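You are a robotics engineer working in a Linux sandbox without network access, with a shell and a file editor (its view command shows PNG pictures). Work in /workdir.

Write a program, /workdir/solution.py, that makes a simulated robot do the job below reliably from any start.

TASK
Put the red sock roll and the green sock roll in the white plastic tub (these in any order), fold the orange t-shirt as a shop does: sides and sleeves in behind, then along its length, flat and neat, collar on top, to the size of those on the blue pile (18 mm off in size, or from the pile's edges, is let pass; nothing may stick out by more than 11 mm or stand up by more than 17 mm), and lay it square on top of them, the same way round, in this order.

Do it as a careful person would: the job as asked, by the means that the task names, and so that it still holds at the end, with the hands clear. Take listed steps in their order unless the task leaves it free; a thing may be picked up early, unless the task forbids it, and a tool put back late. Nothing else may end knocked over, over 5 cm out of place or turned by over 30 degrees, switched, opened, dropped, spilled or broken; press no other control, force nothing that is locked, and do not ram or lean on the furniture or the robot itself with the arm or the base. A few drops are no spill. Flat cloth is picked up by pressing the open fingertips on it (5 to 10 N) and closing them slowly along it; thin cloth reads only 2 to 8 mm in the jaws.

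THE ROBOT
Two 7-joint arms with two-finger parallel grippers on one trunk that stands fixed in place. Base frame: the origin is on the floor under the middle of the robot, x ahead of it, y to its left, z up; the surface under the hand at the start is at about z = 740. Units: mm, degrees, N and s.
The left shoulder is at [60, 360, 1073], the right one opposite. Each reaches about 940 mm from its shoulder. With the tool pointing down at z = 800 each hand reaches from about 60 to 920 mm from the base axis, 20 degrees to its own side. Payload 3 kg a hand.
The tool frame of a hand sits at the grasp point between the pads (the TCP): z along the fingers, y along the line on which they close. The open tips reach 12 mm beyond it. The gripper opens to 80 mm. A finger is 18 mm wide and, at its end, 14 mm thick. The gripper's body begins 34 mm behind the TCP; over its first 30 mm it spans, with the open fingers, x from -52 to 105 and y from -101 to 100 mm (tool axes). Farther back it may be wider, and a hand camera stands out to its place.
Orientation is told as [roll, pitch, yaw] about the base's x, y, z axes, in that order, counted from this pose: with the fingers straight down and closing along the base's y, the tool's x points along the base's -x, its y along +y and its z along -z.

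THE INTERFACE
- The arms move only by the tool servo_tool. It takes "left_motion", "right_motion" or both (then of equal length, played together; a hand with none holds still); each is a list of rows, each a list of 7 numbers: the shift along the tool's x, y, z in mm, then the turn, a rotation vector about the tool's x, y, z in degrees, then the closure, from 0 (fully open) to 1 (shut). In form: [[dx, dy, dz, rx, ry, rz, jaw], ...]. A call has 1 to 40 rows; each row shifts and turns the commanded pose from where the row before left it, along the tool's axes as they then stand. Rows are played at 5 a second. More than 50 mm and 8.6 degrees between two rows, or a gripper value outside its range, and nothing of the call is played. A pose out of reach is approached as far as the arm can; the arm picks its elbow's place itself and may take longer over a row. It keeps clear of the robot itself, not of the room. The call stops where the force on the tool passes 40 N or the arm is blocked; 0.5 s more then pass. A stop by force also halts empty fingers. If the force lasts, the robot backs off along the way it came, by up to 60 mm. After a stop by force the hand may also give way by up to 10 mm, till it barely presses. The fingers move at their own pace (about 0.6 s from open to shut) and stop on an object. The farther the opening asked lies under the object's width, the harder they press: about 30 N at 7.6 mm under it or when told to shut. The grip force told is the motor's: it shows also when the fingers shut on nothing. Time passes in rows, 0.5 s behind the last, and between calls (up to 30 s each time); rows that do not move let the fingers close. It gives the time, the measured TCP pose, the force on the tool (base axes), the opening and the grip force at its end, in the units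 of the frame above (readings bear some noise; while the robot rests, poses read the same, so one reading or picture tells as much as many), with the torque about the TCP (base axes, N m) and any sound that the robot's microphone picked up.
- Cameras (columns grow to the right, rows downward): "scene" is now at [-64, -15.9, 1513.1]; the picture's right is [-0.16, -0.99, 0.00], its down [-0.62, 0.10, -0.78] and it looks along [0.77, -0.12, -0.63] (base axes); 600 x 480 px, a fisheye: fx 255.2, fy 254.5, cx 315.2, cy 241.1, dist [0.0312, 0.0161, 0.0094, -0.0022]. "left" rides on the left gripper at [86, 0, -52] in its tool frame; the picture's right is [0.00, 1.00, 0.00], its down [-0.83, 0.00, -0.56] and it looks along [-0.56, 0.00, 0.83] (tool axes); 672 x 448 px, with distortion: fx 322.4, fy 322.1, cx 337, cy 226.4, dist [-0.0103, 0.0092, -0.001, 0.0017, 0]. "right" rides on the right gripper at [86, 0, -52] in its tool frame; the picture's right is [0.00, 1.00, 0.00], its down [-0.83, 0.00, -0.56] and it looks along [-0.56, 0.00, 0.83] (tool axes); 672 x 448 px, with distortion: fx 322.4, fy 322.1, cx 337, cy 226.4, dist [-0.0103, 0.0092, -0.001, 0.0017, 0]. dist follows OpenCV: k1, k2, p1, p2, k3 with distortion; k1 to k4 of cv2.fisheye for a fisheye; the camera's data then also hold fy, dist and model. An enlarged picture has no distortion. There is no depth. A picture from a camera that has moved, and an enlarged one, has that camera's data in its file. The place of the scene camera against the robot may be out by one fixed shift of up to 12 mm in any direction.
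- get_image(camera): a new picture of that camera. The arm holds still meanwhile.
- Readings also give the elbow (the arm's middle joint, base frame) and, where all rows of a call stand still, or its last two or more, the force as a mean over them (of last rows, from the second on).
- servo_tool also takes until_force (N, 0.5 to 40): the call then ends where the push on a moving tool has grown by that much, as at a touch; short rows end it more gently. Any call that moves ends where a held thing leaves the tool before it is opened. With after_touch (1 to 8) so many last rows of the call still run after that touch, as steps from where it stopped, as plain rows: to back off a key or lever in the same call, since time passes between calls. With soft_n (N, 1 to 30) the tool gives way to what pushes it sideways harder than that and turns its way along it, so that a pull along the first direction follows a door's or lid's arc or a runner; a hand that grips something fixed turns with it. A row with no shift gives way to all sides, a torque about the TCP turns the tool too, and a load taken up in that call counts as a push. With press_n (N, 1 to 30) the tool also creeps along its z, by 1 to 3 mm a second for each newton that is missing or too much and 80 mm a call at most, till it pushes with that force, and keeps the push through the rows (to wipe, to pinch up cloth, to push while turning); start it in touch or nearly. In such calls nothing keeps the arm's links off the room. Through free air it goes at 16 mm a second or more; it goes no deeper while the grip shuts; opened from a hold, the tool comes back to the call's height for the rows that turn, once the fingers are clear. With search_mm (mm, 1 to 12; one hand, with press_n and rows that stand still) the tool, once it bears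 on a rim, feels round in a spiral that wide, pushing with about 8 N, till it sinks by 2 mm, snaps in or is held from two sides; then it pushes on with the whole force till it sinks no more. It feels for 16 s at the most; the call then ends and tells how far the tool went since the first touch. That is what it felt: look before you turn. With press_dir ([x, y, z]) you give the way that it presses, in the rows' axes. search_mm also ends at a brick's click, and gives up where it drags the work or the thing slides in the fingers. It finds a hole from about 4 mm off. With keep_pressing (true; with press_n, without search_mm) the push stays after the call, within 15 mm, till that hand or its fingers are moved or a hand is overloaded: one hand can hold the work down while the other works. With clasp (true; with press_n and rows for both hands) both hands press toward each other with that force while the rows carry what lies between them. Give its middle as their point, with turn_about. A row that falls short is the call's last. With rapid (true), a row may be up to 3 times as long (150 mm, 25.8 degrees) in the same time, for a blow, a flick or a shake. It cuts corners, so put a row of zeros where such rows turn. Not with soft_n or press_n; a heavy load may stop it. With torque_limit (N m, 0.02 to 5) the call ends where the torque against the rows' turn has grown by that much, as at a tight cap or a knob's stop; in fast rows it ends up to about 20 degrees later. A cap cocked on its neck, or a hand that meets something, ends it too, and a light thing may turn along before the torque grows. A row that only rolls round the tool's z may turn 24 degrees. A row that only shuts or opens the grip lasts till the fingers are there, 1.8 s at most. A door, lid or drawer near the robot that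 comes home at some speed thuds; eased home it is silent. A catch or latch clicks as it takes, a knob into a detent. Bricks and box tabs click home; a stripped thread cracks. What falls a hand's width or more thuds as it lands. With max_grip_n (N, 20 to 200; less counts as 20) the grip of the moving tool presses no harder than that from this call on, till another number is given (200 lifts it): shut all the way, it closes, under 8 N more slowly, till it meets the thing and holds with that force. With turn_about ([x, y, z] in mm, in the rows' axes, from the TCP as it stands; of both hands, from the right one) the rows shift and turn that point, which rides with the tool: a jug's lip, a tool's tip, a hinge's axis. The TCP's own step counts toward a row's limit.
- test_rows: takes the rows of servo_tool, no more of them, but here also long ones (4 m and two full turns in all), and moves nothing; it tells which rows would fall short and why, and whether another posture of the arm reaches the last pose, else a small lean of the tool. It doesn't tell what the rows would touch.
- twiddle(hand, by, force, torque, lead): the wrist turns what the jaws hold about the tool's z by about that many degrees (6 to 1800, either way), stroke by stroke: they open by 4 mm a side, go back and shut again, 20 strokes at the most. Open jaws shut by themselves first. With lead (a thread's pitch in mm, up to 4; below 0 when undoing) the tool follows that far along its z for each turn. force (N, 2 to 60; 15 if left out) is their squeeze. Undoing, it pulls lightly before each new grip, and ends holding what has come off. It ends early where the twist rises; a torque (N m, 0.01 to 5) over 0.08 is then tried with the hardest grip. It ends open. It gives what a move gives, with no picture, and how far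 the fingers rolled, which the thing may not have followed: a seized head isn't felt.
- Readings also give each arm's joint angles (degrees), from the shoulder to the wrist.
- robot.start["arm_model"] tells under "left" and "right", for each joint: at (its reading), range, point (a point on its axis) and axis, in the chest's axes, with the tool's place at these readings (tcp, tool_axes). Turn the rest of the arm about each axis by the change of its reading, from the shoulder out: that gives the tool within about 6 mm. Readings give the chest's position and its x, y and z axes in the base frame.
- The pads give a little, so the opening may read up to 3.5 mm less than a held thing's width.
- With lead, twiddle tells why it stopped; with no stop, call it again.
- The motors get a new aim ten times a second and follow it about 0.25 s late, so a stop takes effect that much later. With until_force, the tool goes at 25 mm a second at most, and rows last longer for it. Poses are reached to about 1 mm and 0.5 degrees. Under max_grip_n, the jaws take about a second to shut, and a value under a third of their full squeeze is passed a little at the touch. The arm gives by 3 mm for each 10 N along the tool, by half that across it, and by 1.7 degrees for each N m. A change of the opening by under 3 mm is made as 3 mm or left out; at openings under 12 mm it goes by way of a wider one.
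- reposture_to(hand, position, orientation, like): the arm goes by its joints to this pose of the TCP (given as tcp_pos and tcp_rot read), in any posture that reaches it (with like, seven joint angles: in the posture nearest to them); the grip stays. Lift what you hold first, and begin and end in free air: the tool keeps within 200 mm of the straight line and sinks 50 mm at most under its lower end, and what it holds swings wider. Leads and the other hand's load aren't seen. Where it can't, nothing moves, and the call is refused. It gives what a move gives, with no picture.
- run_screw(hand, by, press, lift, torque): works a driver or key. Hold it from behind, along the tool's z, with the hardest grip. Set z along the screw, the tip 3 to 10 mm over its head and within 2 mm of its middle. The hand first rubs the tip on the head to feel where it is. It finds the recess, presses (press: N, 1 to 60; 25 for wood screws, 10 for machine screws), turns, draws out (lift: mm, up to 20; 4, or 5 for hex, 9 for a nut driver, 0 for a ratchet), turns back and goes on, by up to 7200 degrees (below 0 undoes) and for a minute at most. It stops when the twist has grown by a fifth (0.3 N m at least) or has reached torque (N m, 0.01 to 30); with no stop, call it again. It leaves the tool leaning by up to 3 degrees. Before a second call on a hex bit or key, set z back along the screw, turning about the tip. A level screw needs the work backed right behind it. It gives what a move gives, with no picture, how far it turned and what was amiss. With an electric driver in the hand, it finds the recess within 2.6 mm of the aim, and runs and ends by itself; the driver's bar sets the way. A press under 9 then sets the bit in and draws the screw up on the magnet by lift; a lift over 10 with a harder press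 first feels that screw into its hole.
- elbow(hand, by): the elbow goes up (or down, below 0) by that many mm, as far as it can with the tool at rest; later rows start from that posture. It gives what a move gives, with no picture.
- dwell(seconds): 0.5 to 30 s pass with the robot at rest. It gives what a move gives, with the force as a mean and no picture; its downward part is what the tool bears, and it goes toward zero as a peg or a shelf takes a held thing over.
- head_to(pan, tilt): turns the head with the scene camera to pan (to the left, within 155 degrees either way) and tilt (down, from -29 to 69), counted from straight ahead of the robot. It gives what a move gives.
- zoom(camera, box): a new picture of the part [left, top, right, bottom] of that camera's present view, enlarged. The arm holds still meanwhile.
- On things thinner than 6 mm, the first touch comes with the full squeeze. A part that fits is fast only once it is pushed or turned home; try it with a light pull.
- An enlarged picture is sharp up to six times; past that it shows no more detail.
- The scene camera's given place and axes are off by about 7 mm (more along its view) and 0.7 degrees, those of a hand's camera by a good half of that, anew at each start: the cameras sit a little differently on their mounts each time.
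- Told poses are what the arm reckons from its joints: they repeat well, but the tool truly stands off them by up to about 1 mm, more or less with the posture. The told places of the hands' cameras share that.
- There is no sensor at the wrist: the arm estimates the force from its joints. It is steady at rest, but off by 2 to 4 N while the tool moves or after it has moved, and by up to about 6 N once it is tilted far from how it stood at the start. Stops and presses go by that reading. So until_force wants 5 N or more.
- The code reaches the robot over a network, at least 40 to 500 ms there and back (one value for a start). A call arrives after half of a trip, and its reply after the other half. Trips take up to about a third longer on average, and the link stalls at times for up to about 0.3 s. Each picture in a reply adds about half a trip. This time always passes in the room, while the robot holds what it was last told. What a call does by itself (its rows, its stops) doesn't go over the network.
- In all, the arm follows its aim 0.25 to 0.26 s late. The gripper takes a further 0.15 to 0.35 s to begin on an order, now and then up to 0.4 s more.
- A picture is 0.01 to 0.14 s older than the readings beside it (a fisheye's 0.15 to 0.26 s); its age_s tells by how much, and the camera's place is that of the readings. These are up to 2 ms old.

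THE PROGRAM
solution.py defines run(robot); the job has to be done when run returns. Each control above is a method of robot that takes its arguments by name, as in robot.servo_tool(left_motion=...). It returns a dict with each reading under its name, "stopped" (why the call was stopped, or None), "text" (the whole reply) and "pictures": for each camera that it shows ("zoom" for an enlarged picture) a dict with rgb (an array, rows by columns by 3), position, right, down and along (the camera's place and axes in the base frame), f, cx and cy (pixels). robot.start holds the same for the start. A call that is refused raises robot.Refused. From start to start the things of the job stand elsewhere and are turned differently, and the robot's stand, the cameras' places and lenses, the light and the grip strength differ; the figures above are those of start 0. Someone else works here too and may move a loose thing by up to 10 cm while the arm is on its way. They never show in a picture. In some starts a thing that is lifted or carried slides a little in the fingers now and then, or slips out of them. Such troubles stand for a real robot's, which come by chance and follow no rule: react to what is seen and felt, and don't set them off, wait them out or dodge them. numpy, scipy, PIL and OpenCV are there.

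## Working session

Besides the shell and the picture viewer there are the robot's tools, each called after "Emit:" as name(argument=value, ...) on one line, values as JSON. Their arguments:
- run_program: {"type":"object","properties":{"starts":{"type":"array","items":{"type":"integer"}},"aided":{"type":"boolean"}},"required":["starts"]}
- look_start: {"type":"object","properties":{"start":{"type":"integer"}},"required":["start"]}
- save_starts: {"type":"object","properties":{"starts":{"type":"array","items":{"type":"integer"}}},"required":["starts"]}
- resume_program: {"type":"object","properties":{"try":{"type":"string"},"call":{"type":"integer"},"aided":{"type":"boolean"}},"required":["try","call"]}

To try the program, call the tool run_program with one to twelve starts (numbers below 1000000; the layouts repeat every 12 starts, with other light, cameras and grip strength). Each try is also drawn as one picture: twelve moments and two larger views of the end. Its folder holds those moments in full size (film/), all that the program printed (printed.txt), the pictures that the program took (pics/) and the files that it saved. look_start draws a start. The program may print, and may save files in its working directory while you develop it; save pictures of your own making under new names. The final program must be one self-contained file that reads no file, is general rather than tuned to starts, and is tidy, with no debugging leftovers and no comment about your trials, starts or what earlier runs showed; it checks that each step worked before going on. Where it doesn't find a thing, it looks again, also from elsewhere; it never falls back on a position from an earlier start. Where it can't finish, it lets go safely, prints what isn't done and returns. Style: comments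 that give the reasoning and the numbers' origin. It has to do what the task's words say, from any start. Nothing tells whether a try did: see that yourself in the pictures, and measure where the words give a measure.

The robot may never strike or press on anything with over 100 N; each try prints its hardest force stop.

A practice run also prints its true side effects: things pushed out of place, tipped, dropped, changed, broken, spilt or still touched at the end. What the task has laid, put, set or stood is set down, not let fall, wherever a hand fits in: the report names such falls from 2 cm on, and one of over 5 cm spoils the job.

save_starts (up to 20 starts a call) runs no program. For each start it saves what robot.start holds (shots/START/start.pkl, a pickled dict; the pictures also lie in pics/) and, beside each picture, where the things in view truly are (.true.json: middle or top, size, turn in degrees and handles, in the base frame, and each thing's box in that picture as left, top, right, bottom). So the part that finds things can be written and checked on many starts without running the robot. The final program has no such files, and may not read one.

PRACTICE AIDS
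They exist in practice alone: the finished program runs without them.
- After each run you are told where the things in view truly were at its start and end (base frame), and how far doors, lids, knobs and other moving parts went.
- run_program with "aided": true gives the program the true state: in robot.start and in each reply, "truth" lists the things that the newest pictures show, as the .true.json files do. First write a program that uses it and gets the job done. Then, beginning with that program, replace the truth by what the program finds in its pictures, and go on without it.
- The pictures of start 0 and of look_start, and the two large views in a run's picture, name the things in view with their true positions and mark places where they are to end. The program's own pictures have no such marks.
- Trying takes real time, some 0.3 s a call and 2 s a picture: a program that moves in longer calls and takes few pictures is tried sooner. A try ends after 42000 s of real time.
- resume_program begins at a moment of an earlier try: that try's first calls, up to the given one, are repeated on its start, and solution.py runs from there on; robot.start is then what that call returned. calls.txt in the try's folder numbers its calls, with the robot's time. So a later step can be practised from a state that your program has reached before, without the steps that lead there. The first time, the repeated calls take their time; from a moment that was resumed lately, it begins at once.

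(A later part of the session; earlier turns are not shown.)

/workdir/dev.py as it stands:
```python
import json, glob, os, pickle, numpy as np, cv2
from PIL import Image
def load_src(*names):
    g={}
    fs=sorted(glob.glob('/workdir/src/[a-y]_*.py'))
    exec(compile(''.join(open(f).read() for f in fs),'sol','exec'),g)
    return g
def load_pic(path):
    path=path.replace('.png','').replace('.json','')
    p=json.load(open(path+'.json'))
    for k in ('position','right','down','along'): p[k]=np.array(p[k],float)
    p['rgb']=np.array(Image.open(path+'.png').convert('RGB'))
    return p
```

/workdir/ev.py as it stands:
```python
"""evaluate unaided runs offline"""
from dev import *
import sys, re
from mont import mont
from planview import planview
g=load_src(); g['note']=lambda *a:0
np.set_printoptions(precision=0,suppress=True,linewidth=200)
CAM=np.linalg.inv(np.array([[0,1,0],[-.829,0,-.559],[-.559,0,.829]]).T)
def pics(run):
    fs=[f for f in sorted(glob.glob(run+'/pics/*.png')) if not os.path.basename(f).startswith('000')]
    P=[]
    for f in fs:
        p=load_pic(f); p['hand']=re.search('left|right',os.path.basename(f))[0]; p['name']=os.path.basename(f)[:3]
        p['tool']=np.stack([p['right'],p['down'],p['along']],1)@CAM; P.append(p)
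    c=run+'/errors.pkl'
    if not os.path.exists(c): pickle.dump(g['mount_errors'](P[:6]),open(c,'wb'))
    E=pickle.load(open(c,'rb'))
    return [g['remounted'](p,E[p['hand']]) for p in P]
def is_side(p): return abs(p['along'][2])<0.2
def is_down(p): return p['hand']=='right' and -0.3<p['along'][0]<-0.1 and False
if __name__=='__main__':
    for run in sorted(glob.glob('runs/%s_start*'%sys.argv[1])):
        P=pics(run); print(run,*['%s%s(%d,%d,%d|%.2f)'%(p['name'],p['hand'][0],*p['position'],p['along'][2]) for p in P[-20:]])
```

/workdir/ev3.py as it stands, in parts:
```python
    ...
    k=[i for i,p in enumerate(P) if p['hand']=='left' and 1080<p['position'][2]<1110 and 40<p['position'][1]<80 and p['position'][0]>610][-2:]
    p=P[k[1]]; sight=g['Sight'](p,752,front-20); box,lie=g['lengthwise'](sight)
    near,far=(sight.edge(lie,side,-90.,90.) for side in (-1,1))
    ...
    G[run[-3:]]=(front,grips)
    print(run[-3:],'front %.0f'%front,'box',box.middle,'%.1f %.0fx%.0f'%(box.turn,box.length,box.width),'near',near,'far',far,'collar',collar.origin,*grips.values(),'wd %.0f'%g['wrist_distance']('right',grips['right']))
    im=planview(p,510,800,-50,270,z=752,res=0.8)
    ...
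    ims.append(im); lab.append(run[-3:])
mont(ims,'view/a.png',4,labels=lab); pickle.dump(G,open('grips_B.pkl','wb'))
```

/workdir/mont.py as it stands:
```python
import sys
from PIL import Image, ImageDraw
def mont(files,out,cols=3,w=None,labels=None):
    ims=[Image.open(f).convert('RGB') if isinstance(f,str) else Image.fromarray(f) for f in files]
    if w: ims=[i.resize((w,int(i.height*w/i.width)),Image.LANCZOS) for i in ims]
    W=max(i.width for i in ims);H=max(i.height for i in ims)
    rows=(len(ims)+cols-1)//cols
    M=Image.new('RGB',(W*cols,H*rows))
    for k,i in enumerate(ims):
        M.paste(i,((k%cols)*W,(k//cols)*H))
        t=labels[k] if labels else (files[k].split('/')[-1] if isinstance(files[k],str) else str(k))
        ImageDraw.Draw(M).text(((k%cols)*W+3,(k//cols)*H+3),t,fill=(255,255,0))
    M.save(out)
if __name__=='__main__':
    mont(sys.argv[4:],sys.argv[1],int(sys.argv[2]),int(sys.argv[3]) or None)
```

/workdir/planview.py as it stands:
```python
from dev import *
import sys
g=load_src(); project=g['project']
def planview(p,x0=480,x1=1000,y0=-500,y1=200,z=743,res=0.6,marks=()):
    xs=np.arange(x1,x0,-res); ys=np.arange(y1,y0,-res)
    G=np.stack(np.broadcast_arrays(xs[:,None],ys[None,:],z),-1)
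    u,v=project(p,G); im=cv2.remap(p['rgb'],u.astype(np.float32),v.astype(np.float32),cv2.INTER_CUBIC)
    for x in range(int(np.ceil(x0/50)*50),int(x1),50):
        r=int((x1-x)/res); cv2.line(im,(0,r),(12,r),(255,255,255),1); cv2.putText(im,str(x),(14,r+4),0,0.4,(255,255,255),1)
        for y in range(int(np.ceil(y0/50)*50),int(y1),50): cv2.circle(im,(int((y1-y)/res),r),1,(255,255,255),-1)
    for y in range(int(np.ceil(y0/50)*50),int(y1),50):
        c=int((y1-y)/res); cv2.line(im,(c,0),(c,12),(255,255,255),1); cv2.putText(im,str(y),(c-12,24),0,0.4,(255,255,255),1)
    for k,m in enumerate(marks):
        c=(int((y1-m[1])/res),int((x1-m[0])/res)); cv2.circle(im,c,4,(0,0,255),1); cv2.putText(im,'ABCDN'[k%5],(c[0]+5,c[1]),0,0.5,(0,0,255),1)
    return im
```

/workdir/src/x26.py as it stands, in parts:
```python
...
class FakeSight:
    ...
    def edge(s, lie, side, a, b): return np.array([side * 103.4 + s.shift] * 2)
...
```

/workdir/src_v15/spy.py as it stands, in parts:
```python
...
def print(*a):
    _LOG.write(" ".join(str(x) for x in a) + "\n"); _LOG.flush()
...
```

```bash
cd /workdir && cat > ev4.py <<'EOF'
from ev import *
ims=[];lab=[]
for run in sorted(glob.glob('runs/%s_start*'%sys.argv[1])):
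    P=pics(run)
    k=[i for i,p in enumerate(P) if p['hand']=='left' and 1080<p['position'][2]<1110 and 40<p['position'][1]<80 and p['position'][0]>610][-2:]
    p=P[k[0]-3]
    s=g['Sight'](p,748,534); box,lie=g['lengthwise'](s); near,far=(s.edge(lie,side,-200.,220.) for side in (-1,1))
    print(run[-3:],box.middle,'%.1f %.0fx%.0f'%(box.turn,box.length,box.width),near,far)
    im=planview(p,520,790,-200,340,z=748,res=1.0)
    ims.append(im); lab.append(run[-3:])
mont(ims,'view/a.png',3,labels=lab)
EOF
python3 ev4.py 031
```

```text
100 [657.  53.] 90.4 490x213 [-103. -104.] [105.  90.]
101 [654.  57.] 92.0 482x215 [-105.  -99.] [102. 101.]
102 [657.  82.] 93.5 491x209 [-103. -101.] [103.  93.]
103 [655.  53.] 91.0 490x216 [-102. -108.] [105. 103.]
104 [653.  80.] 90.6 485x208 [-100. -101.] [101.  99.]
105 [657.  53.] 90.8 490x219 [-107. -108.] [106.  97.]
106 [653.  79.] 90.9 488x214 [-105. -104.] [104. 104.]
107 [651.  56.] 92.1 483x207 [-103.  -93.] [101. 102.]
108 [654.  49.] 91.2 492x204 [ -99. -101.] [97. 99.]
109 [647.  78.] 92.5 483x220 [-106.  -87.] [108. 105.]
110 [659.  54.] 92.6 487x219 [-109. -106.] [104.  97.]
111 [657.  52.] 91.1 485x215 [-106. -105.] [106. 101.]
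```

View /workdir/view/a.png

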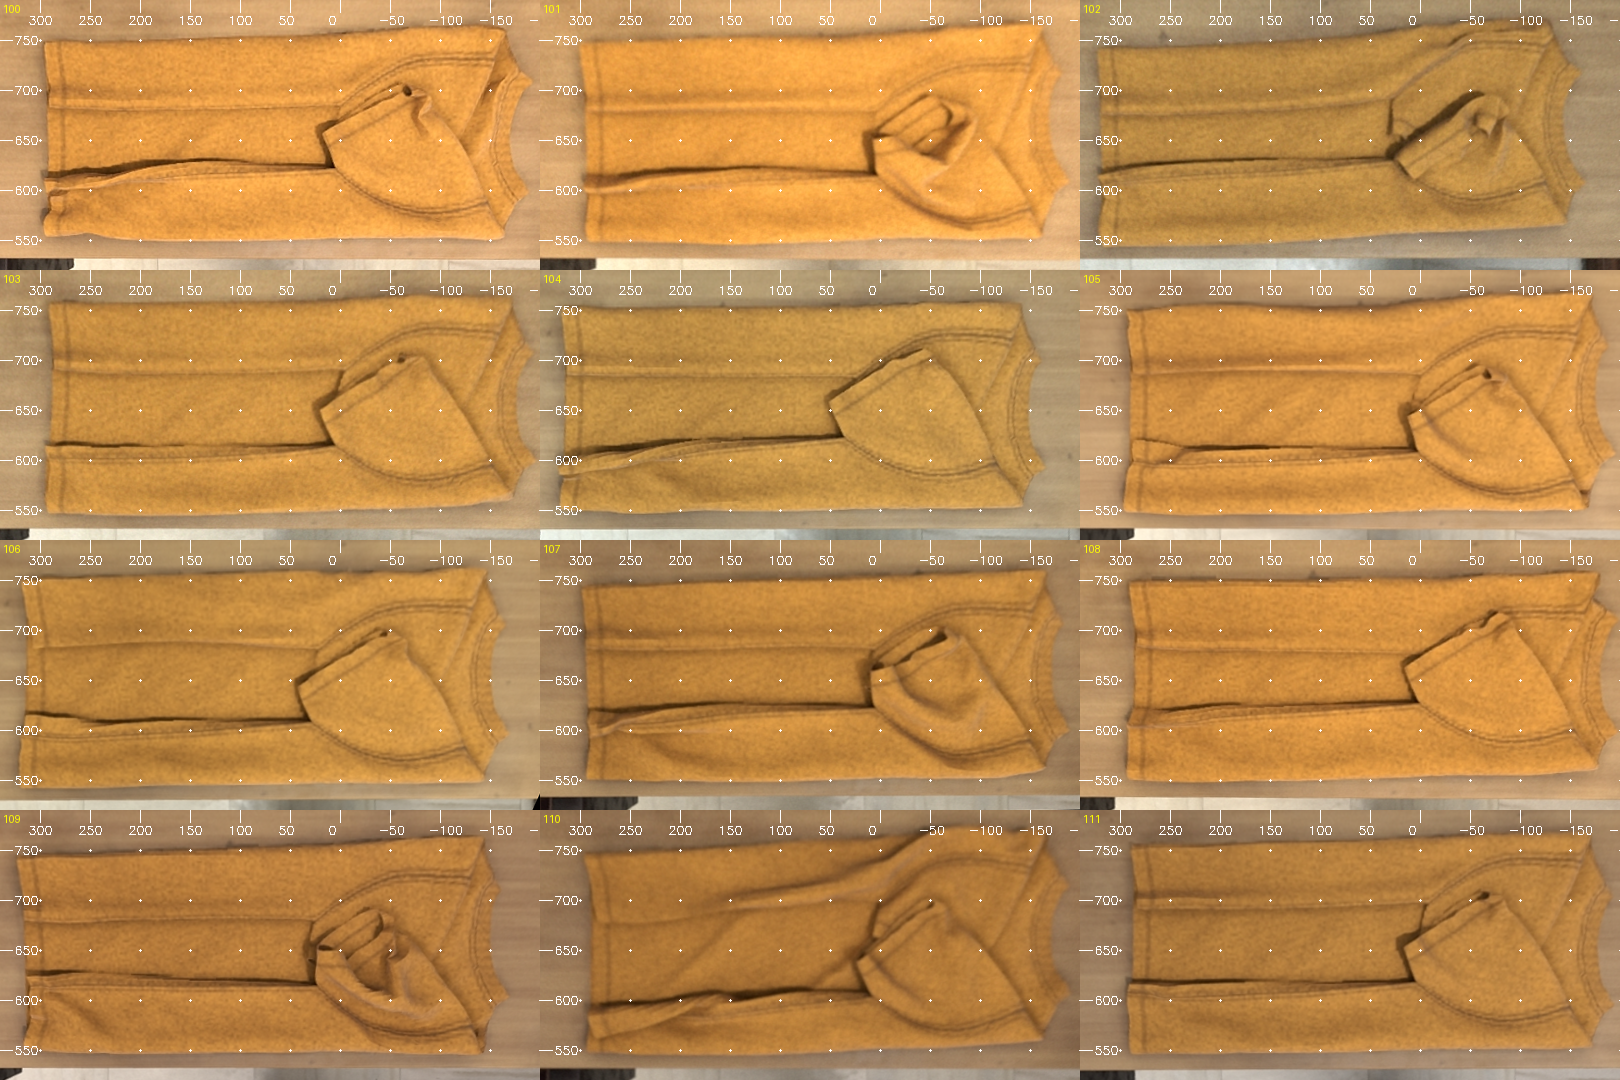

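```bash
cd /workdir && ls && cat mkfinal.sh && cat ed.py && cat src/i_fold.py
```

```text
__pycache__
build.sh
colstat.py
dev.py
e1.py
e2.py
e3.py
ed.py
ev.py
ev2.py
ev3.py
ev4.py
fake.py
final_B.py
grips_B.pkl
hm2.py
hm3.py
hm4.py
hmap.py
kin.py
layouts.py
lg.py
mkfinal.sh
mkstate.py
mont.py
packet.py
pics
pk.py
pk2.py
planview.py
pv9.py
runs
shots
show.py
sim
solution.py
src
src_v1
src_v10
src_v11
src_v12
src_v13
src_v13b
src_v14
src_v15
src_v2
src_v3
src_v4
src_v5
src_v6
src_v7
src_v8
src_v9
st_027.pkl
stage.py
start0
t1.py
t_clash.py
t_cmp.py
t_col.py
t_e.py
t_edges.py
t_face.py
t_face2.py
t_fail.py
t_fake7.py
t_find.py
t_fit.py
t_hang.py
t_hull.py
t_neat.py
t_p.py
t_pk.py
t_pk2.py
t_pk3.py
t_probe.py
t_reach.py
t_rel.py
t_s34.py
t_sd.py
t_sd2.py
t_sd3.py
t_side.py
t_sk.py
t_sky4.py
t_sock.py
t_sock2.py
t_st.py
t_st2.py
t_st3.py
t_st4.py
t_st5.py
t_top.py
t_true.py
t_tub.py
t_wood.py
view
vol_027.pkl
#!/bin/sh
cd /workdir; cat src/[a-y]_*.py | grep -v '^ *note(' > solution.py; python3 -m py_compile solution.py; grep -n "note(" solution.py; wc -l solution.py
def sub(p,a,b):
    s=open(p).read(); assert s.count(a)==1,(p,a,s.count(a)); open(p,'w').write(s.replace(a,b))


# ---------------------------------------------------------------- folding
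# The shirt lies face down along the table, collar to the right, with its far side folded in.
# The near side is folded in too, then the hem is laid on the shoulders, so the sleeves stay flat.
# Held by both corners of its open end, the packet cannot come undone: it is turned over onto the pile.

WIDTH = PILE_SIZE[1] - 4                      # of the strip, which spreads a little when it is doubled
CREASES = WIDTH - 10                          # from fold to fold; their rounds add the rest
INSET = 18.0                                  # the near fold lies this far inside the table's edge
LOOP = 9.0                                    # cloth that goes into the round of a fold
SIDE_PINCH, SIDE_DEPTH = 30.0, 12.0           # an edge is pinched with one finger just outside of it
SIDE_HEIGHT, HEM_HEIGHT = 28.0, 34.0          # the tips let go this high, just clear of the layers below
HEM_PINCH = 36.0                              # wide enough for the hem and the side that is folded on it
HEM_SHORT = 35.0                              # of the collar's tips; the last pinch slides the hem on by about that
# The task lets 18 mm pass in size and place, and 11 mm stick out. A picture measures them to about 2 mm.
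SIZE_PLAY, STICK_OUT = 19.0, 12.0

# From the arm model, for two hands one behind the other: the least distance at which the arms pass each
# other; by the hand that is the far one, its turn and the near one's turn and lean; postures with elbows out.
APART = 178.0
STANCE = {"left": (0.0, 0.0, 20.0), "right": (8.0, -6.0, 27.0)}
FAR_POSTURE, NEAR_POSTURE = [10, 40, 10, 88, -20, 40, -160], [0, 10, 0, 145, -25, -5, 25]
CANT = 3.0                                    # brings one finger down to the table while the other is on the cloth


def fold_near_side(cell, sight, top, hem):
    """Draw the shirt in by its near cuff and hem corner, and lay that side over.

    Each hand gathers the edge into a ridge that runs along the fold, which unfolds when it is let go.
    """
    span = (60.0, LENGTH - 20)
    fold = top.at(np.c_[sight.edge(top, 1, *span), span])
    lie = Lie(fold[0], bearing(fold[1] - fold[0]))
    grips = {"right": top.at((SIDE_DEPTH + 4 - CUFF[0][0], CUFF[0][1] + 3)), "left": hem.at((SIDE_DEPTH - HALF_WIDTH, LENGTH - 11))}
    for grip in grips.values():               # the outer finger has to come down on the table
        grip[0] = max(grip[0], cell.front + 5 + SIDE_PINCH / 2)
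    aside, down = (dict(zip(grips, v)) for v in lie.pattern(list(grips.values())).T)
    flap = {h: -aside[h] - SIDE_PINCH / 2 - CREASES for h in HANDS}   # from the fold to the inner finger
    note("far fold", top.pattern(fold[0]), hem.pattern(fold[1]), lie, flap["right"], flap["left"], grips["right"])
    if not (110 < flap["right"] < 185 and 30 < flap["left"] < 95):
        raise Trouble("the far side is not folded as it should be")
    pinch(cell, plies=2, **{h: pinch_pose(cell, h, grips[h], lie.turn - 180 * (h == "left"), SIDE_PINCH) for h in HANDS})
    held = {h: cell.arms.at(h) for h in HANDS}

    def at(share, rise, speed):
        return {**{h: pose((cell.front + INSET - flap[h] + share * (2 * flap[h] - LOOP), cell.hem - 11 - down["left"] + down[h]),
                           TABLE + 14 + (SIDE_HEIGHT - 14) * share + rise * (flap[h] - 18), p[3] + 90 - lie.turn, SHUT) for h, p in held.items()}, "speed": speed}

    # The arc stays a tenth inside the circle about the fold, so that the rest of the shirt is not pulled.
    end = canted(at(1, 0, 18), heading(0))
    carry(cell, {h: changed(p, z=TABLE + 14) for h, p in held.items()}, at(0, 0, 26), at(0.12, 0.55, 30), at(0.5, 0.85, 30),
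          canted(at(0.85, 0.55, 30), heading(0), 0.5), end, *lay_off(end, heading(0)))


def pinch_end(cell, far, lie, sides, edge, opening):
    """Pinch both corners of an end of the folded shirt, the hand far behind the other.

    The outer fingers come down that far down the lie. Returns the poses, and how much cloth lies between
    there and the inner fingers. The arms pass each other only with their cameras turned away from each
    other, if the far hand leans no more than its reach needs and the near one leans back.
    """
    arms, inward = cell.arms, -np.sign(edge)
    asides = np.mean(sides) + np.array([0.5, -0.5]) * max(APART, sides[1] - sides[0] - 36)
    asides += np.clip(cell.front + 14 - lie.at((asides[1], edge))[0], 0.0, 10.0)      # the near fingers need the table under them
    grips = {}
    for hand, aside, turn, least in zip((far, OTHER[far]), asides, STANCE[far], (0.0, STANCE[far][2])):
        spot = lie.at((aside, edge + inward * opening / 2))
        turn += lie.turn - 90
        # A leaning finger touches with its rear corner.
        poses = [touching(pose(spot + min(tilt, 8) * heading(turn), TABLE, turn - 180 * SIDE[hand] * (hand == far), opening,
                               inward * CANT * across(heading(turn)) + tilt * heading(turn))) for tilt in np.arange(least, 36.0)]
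        grips[hand] = next((p for p in poses if wrist_distance(hand, p) <= WRIST_REACH - 7), poses[-1])
    ready = {h: changed(p, xy=p[:2] + (0, 150 * SIDE[h]), z=CLEAR + 60) for h, p in grips.items()}
    for hand in sorted(HANDS, key=lambda h: -SIDE[h] * ready[h][1]):
        arms.reposture(hand, ready[hand], FAR_POSTURE if hand == far else NEAR_POSTURE)
    arms.must(ready)
    arms.raise_elbows()
    used = pinch(cell, **grips)
    held = {h: arms.at(h) for h in HANDS}
    # A repeated pinch opens wider to both sides, and finds the cloth already drawn in somewhat.
    return ({h: changed(p, lean=p[4:6] - inward * CANT * heading(lie.turn)) for h, p in held.items()},
            {h: opening + 0.8 * (used[h] - opening) for h in HANDS})


def lengthwise(sight):
    """The box round a folded shirt that lies along the table, and a lie at its middle."""
    box = box_round(sight.points, TABLE).turned_like(90.0)
    return box, Lie(box.middle, box.turn)


def shifted(held, before, after, places, **leg):
    """A leg that takes hands, held on a lie before, to places (aside, down, z) on the lie after, turned with it."""
    turn = after.turn - before.turn
    return {**{h: pose(after.at(places[h][:2]), places[h][2], p[3] + turn, SHUT, p[4] * heading(turn) + p[5] * across(heading(turn)))
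               for h, p in held.items()}, **leg}


def see_collar(cell, guess, sides_in_view):
    """The lie of the strip's collar end, which the far hand's camera sees past the hem that it holds."""
    sight = Sight(cell.picture("left"), TABLE + 4, cell.front - 20)
    aside, down = guess.pattern(sight.points).T
    tips = np.sort(np.where(np.abs(aside) < 80, down, np.inf))[3] - GRID
    band = aside[(down > tips + 40) & (down < tips + 70) & (np.abs(aside) < 135)]
    if abs(tips) > 150 or (sides_in_view and len(band) < 100):
        raise Trouble("the collar is out of sight")
    return Lie(guess.at((np.percentile(band, [0.5, 99.5]).mean() if sides_in_view else 0.0, tips)), guess.turn)


def fold_in_half(cell):
    """Take the hem and lay it on the shoulders. Returns the lie of the collar."""
    sight, leeway = look(cell, "left", cell.hem - 150, TABLE + 8), cell.leeway()
    box, lie = lengthwise(sight)
    near, far = (sight.edge(lie, side, -200.0, 220.0) for side in (-1, 1))
    note("strip", box, near, far, far - near, [sight.ends(lie, aside)[1] for aside in range(-80, 81, 20)])
    if (far - near).min() < WIDTH - 30 - leeway or box.width > WIDTH + 30 + leeway or abs(box.length - LENGTH) > 22 + leeway:
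        raise Trouble("the sides are not folded as they should be")
    hem = np.median([sight.ends(lie, aside)[1] for aside in range(-80, 81, 20)])
    held, bites = pinch_end(cell, "left", lie, (near[1], far[1]), hem + 2, HEM_PINCH)
    asides = {h: lie.pattern(p[:2])[0] - (near[1] + far[1]) / 2 for h, p in held.items()}
    deeper = {h: bites[h] - HEM_PINCH for h in HANDS}

    def at(collar, back, height, speed):
        # The cloth in a pinch unfolds forward when it is let go, so a deeper one ends farther back.
        # While the strip hangs from it, it stays lower instead, or the strip would swing round.
        hung = min(back / 120, 1.0)
        return shifted(held, lie, collar, {h: (asides[h], HEM_SHORT + HEM_PINCH - 2 + back + (1 - hung) * deeper[h],
                                               TABLE + height - hung * deeper[h]) for h in HANDS}, speed=speed)

    # Lifted high and to the left, the hem draws the strip along, which makes room for the pile.
    collar = Lie((cell.front + INSET + WIDTH / 2 - 2, -5.0), 90.0)
    first = {**{h: changed(p, z=TABLE + 30) for h, p in held.items()}, "speed": 16}
    held["right"][4] = min(held["right"][4] + 5, 32.0)    # higher up, the near hand needs more lean to pass the far arm
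    # On a low arch the stiff strip would push its own collar along.
    carry(cell, first, at(collar, 281, 100, 34), at(collar, 291, 200, 34), at(collar, 206, 205, 38), at(collar, 115, 178, 38))
    collar = see_collar(cell, collar, True)
    note("collar", collar)
    carry(cell, at(collar, 45, 115, 34))
    collar = see_collar(cell, collar, False)
    note("collar", collar)
    forward = -heading(collar.turn)
    end = canted(at(collar, 0, HEM_HEIGHT, 18), forward)
    carry(cell, canted(at(collar, 10, 66, 26), forward, 0.55), end, *lay_off(end, forward))
    cell.rest()
    return collar


def check_packet(sight, box, leeway):
    """The folded shirt has the pile's size, and nothing sticks out of it."""
    sides = sight.sides(box)
    usual = np.median(sides, axis=1)
    out, notch = (np.array([box.length, box.width] * 2) / 2 - usual).max(), (usual - sides.min(1)).max()
    note("neat", box, usual[0] + usual[2], usual[1] + usual[3], out, notch)
    if np.abs(np.subtract((box.length, box.width), PILE_SIZE)).max() > SIZE_PLAY + leeway:
        raise Trouble("the shirt is not folded to the pile's size")
    # The neck is a notch of 18 mm, and the shoulders slope by more.
    if out > STICK_OUT + leeway or notch > 26 + leeway:
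        raise Trouble("the folded shirt's edges are not straight")


def see_packet(cell, collar):
    sight = Sight(cell.view_down("left", collar.at((0.0, 70.0)), TABLE + 40), TABLE + 12, cell.front - 20)
    return sight, *lengthwise(sight)


# ---------------------------------------------------------------- stacking

ROOM = 90.0                                   # between the pile and the packet's open end, for the hands
END_PINCH, END_FROM = 54.0, 21.0              # from a shoulder's edge to well onto the hem, to catch all layers
END_HEIGHT = 29.0                             # above the pile, just clear of the packet's lower half
LAY_ON, LAY_LEFT = 1.0, 7.0                   # the packet settles this far short and to the right of the hands' aim
PAT_FORCE = 20.0                              # lowers a bulge by 6 to 12 mm for good
SIDE_LEAN = 55.0                              # makes a hand's camera, which is tilted by 34 degrees, look level
HIGHEST = 21.0 + 17.0                         # a folded shirt's thickness, and what the task lets stand up


def bring_pile(cell, collar):
    """Push the pile to within the left hand's reach, but leave room for the hands at the packet's open end."""
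    cell.travel(left=cell.parked("left"))
    pile = cell.find("pile", "right")
    goal = pile.moved((min(pile.middle[0], cell.front + 155), collar.origin[1] - ROOM - pile.width / 2), 3.0)
    cell.move_pile("pile", goal, 16.0)
    picture = cell.view_down("right", cell.boxes["pile"].middle, pile.top + 40)
    pile = cell.find("pile", "right", picture)
    ends = [collar_at(picture, pile.top, pile.moved(pile.middle, pile.turn + turn)) for turn in (0, 180)]
    note("pile", pile, goal, *ends)
    if ends[1] > ends[0]:
        print("The shirt will not lie the same way round: the pile's collars point toward the robot.")
    cell.rest()


def left_behind(cell, hand, lie, spot):
    """Whether the hand's camera sees cloth on the table just outside of the spot that it has lifted."""
    picture = cell.picture(hand)
    flat = lie.at(lie.pattern(spot) + np.mgrid[-6:37:3.0, -22:0:3.0].reshape(2, -1).T * (SIDE[hand], 1))
    columns, rows = project(picture, np.c_[flat, np.full(len(flat), TABLE + 3)])
    share = map_coordinates(coloured(picture, "orange"), [rows, columns], order=1).mean()
    note("behind", share)
    return share > 0.15


def turn_onto_pile(cell, collar):
    """Take the packet by the corners of its open end, and turn it over onto the pile."""
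    for deeper in (0.0, 14.0, None):
        if deeper is None:
            raise Trouble("the shoulders do not come up with the hem")
        sight, box, lie = see_packet(cell, collar)
        near, far = (sight.edge(lie, side, -90.0, 90.0) for side in (-1, 1))
        note("packet", box, near, far, far - near, [sight.ends(lie, a) for a in (-85, -57, 0, 57, 85)], lie.pattern(collar.origin))
        tips = lie.pattern(collar.origin)[1] if not deeper else min(sight.ends(lie, aside)[0] for aside in (-57, 57)) - 3
        held, bites = pinch_end(cell, "right", lie, (near[0], far[0]), tips + END_FROM, END_PINCH + deeper)
        middle = lie.at(((near[0] + far[0]) / 2, np.mean([lie.pattern(p[:2])[1] for p in held.values()])))
        asides = {h: Lie(middle, lie.turn).pattern(p[:2])[0] for h, p in held.items()}

        def lifted(xy, turned, height, speed):
            return shifted(held, lie, Lie(xy, lie.turn - turned), {h: (asides[h], 0.0, TABLE + height) for h in HANDS}, speed=speed)

        # The hands begin to turn as they rise, since the arms would meet higher up.
        onward = heading(lie.turn)
        carry(cell, {**{h: changed(p, z=TABLE + 25) for h, p in held.items()}, "speed": 14}, lifted(middle + 34 * onward, 11, 95, 26))
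        if not any([left_behind(cell, h, lie, held[h][:2]) for h in HANDS]):
            break
        back = canted(lifted(middle + (END_PINCH / 2 + 10) * onward, 0, HEM_HEIGHT, 20), -onward, 0.6)
        carry(cell, back, *lay_off(back, -onward))
        cell.rest()
    pile = cell.boxes["pile"]
    goal = Lie(pile.middle, pile.turn)
    fold = np.median([sight.ends(lie, aside)[1] for aside in range(-80, 81, 20)])
    reaches = {h: fold - (tips + END_FROM + bites[h]) for h in HANDS}      # from the fold to the inner fingers
    hang = np.mean(list(reaches.values())) + 20
    ends = {h: reaches[h] - PILE_SIZE[0] / 2 + LAY_ON for h in HANDS}
    top = pile.top - TABLE + hang + 22
    note("laying", fold, tips, hang, ends["left"], ends["right"])

    def laying(back, height, speed):
        places = {h: (asides[h] - LAY_LEFT, ends[h] - back * hang, pile.top + max(height * hang, END_HEIGHT)) for h in HANDS}
        return canted(shifted(held, lie, goal, places, speed=speed), heading(goal.turn), 1 - height)

    # The fold comes down 20 mm short of its place, and is drawn there while the hands still bear most of the weight.
    # The rest of the way is that of a hanging chain that is laid down without sliding.
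    carry(cell, lifted(middle + 25 * onward, 33, 170, 32), lifted(middle - 10 * onward, 55, top, 32),
          lifted(goal.at((0.0, -box.length / 2 - 20)), lie.turn - goal.turn, top, 30))
    end = laying(0, 0, 18)
    carry(cell, laying(1.04, 0.97, 20), laying(0.74, 0.86, 30), laying(0.41, 0.65, 30), laying(0.2, 0.43, 30), laying(0.065, 0.24, 24),
          end, *lay_off(end, heading(goal.turn)))
    cell.rest()


def see_stack(cell):
    """A sight of the shirt on the pile, its box, and the pile's box.

    The shirt hides most of the pile, which is taken to have moved just as far as its bare parts ask.
    """
    pile = cell.boxes["pile"]
    picture = cell.view_down("right", pile.middle, pile.top + 40)
    blue = coloured(picture, "blue")
    cloth = np.maximum(blue, cv2.dilate(coloured(picture, "orange"), np.ones((5, 5))))
    bare = points_of(opened((plan(picture, pile.top - 5, blue) > 0.5) & (plan(picture, TABLE + 10, cloth) > 0.5), 3))
    bare = bare[pile.gap(bare) < 130]
    if len(bare) > 20:
        rim = cv2.convexHull(bare.astype(np.float32))[:, 0]
        by = least_squares(lambda k: np.r_[np.maximum(pile.moved(pile.middle + k[:2], pile.turn + k[2]).gap(rim), 0), k * (0.15, 0.15, 0.4)], np.zeros(3)).x
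        pile = cell.boxes["pile"] = pile.moved(pile.middle + by[:2], pile.turn + by[2])
    sight = Sight(picture, pile.top + 14, 0.0)
    box = box_round(sight.points, pile.top).turned_like(pile.turn)
    note("stacked", box, pile, len(bare))
    return sight, box, pile


def check_stack(cell, leeway):
    """The folded shirt lies square on the pile, with its collar on top and at the far end."""
    sight, box, pile = see_stack(cell)
    check_packet(sight, box, leeway)
    beyond = sight.sides(pile).max(1) - np.tile(PILE_SIZE, 2) / 2
    note("square", beyond, box.turn - pile.turn, collar_at(sight.picture, sight.z, box))
    if np.abs(beyond).max() > SIZE_PLAY + leeway or abs(box.turn - pile.turn) > 7 + leeway / 2:
        raise Trouble("the shirt does not lie square on the pile")
    if collar_at(sight.picture, sight.z, box) < FRONT_SEAM and not leeway:
        raise Trouble("the collar is not seen on top")


def pat(cell, along, aside):
    """Press the shut fingers straight down on the shirt, that far from the pile's middle. Any stroke would drag it."""
    arms, pile = cell.arms, cell.boxes["pile"]
    along, aside = np.clip((along, aside), (-88, -82), (106, 82))         # nearer to a closed edge, it would be squeezed out
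    above = pose(Lie(pile.middle, pile.turn).at((-aside, along)), pile.top + 80, pile.turn, SHUT)
    arms.must({"right": above}, {"right": changed(above, z=pile.top + 50), "speed": 30})
    arms.go({"right": changed(above, z=pile.top + 20), "speed": 14})
    arms.go({"right": arms.at("right"), "rows": 6}, press_n=PAT_FORCE)
    arms.must({"right": changed(above, z=pile.top + 45), "speed": 14}, {"right": above})


def side_views(cell, height):
    """Level pictures of the pile from three sides, taken at that height above it. What is higher shows against the wall."""
    pile, pictures = cell.boxes["pile"], []
    # In the other order the wrist would meet its stop. The last two views serve where it falls short of one.
    for turn in pile.turn + np.array([-25.0, 0.0, 25.0, -48.0, 45.0]):
        p = pose(pile.middle - 175 * heading(turn), 0.0, turn, OPEN, SIDE_LEAN * heading(turn))
        camera = tcp(p) + tool_axes(p) @ (CAMERA + cell.errors["right"][:3])
        reached = cell.arms.go({"right": changed(p, z=pile.top + height - camera[2])})
        if reached:
            pictures.append(cell.picture("right"))
        if not reached or len(pictures) == 3:
            cell.rest()
        if len(pictures) == 3:
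            break
    if len(pictures) < 2:
        raise Trouble("the pile cannot be seen from the side")
    return pictures


def standing_up(cell, limit):
    """Up to three spots (along, aside) at which the shirt stands higher above the pile than the limit."""
    pile, pictures = cell.boxes["pile"], side_views(cell, limit)
    spots, heights = skyline(pictures, Box(pile.middle, pile.turn, *np.add(PILE_SIZE, 14), pile.top))
    # Behind what stands up, the cloth might be higher still without being seen. So the steepest line of sight counts.
    steep = (heights - limit) / np.linalg.norm(spots - pictures[1]["position"][:2], axis=1)
    spots, found = np.transpose(pile.local(spots)), []
    note("skyline", limit, heights.max(), heights[np.argmax(steep)], spots[np.argmax(steep)])
    while steep.max() > 0 and len(found) < 3:
        near = np.linalg.norm((spots - spots[np.argmax(steep)]) / (90, 45), axis=1) < 1
        found.append(spots[near & (steep > 0.8 * steep.max())].mean(0))
        steep[near] = 0.0
    return found


def pat_flat(cell):
    """Pat down what stands up. Each pat shifts the shirt by about 1 mm, so less is asked from round to round."""
    for limit in HIGHEST - np.array([5.0, 4.0, 2.0]):
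        spots = standing_up(cell, limit)
        if not spots:
            return
        for spot in spots:
            note("pat", spot)
            pat(cell, *spot)
    if standing_up(cell, HIGHEST):
        raise Trouble("a part of the folded shirt stands up")
```

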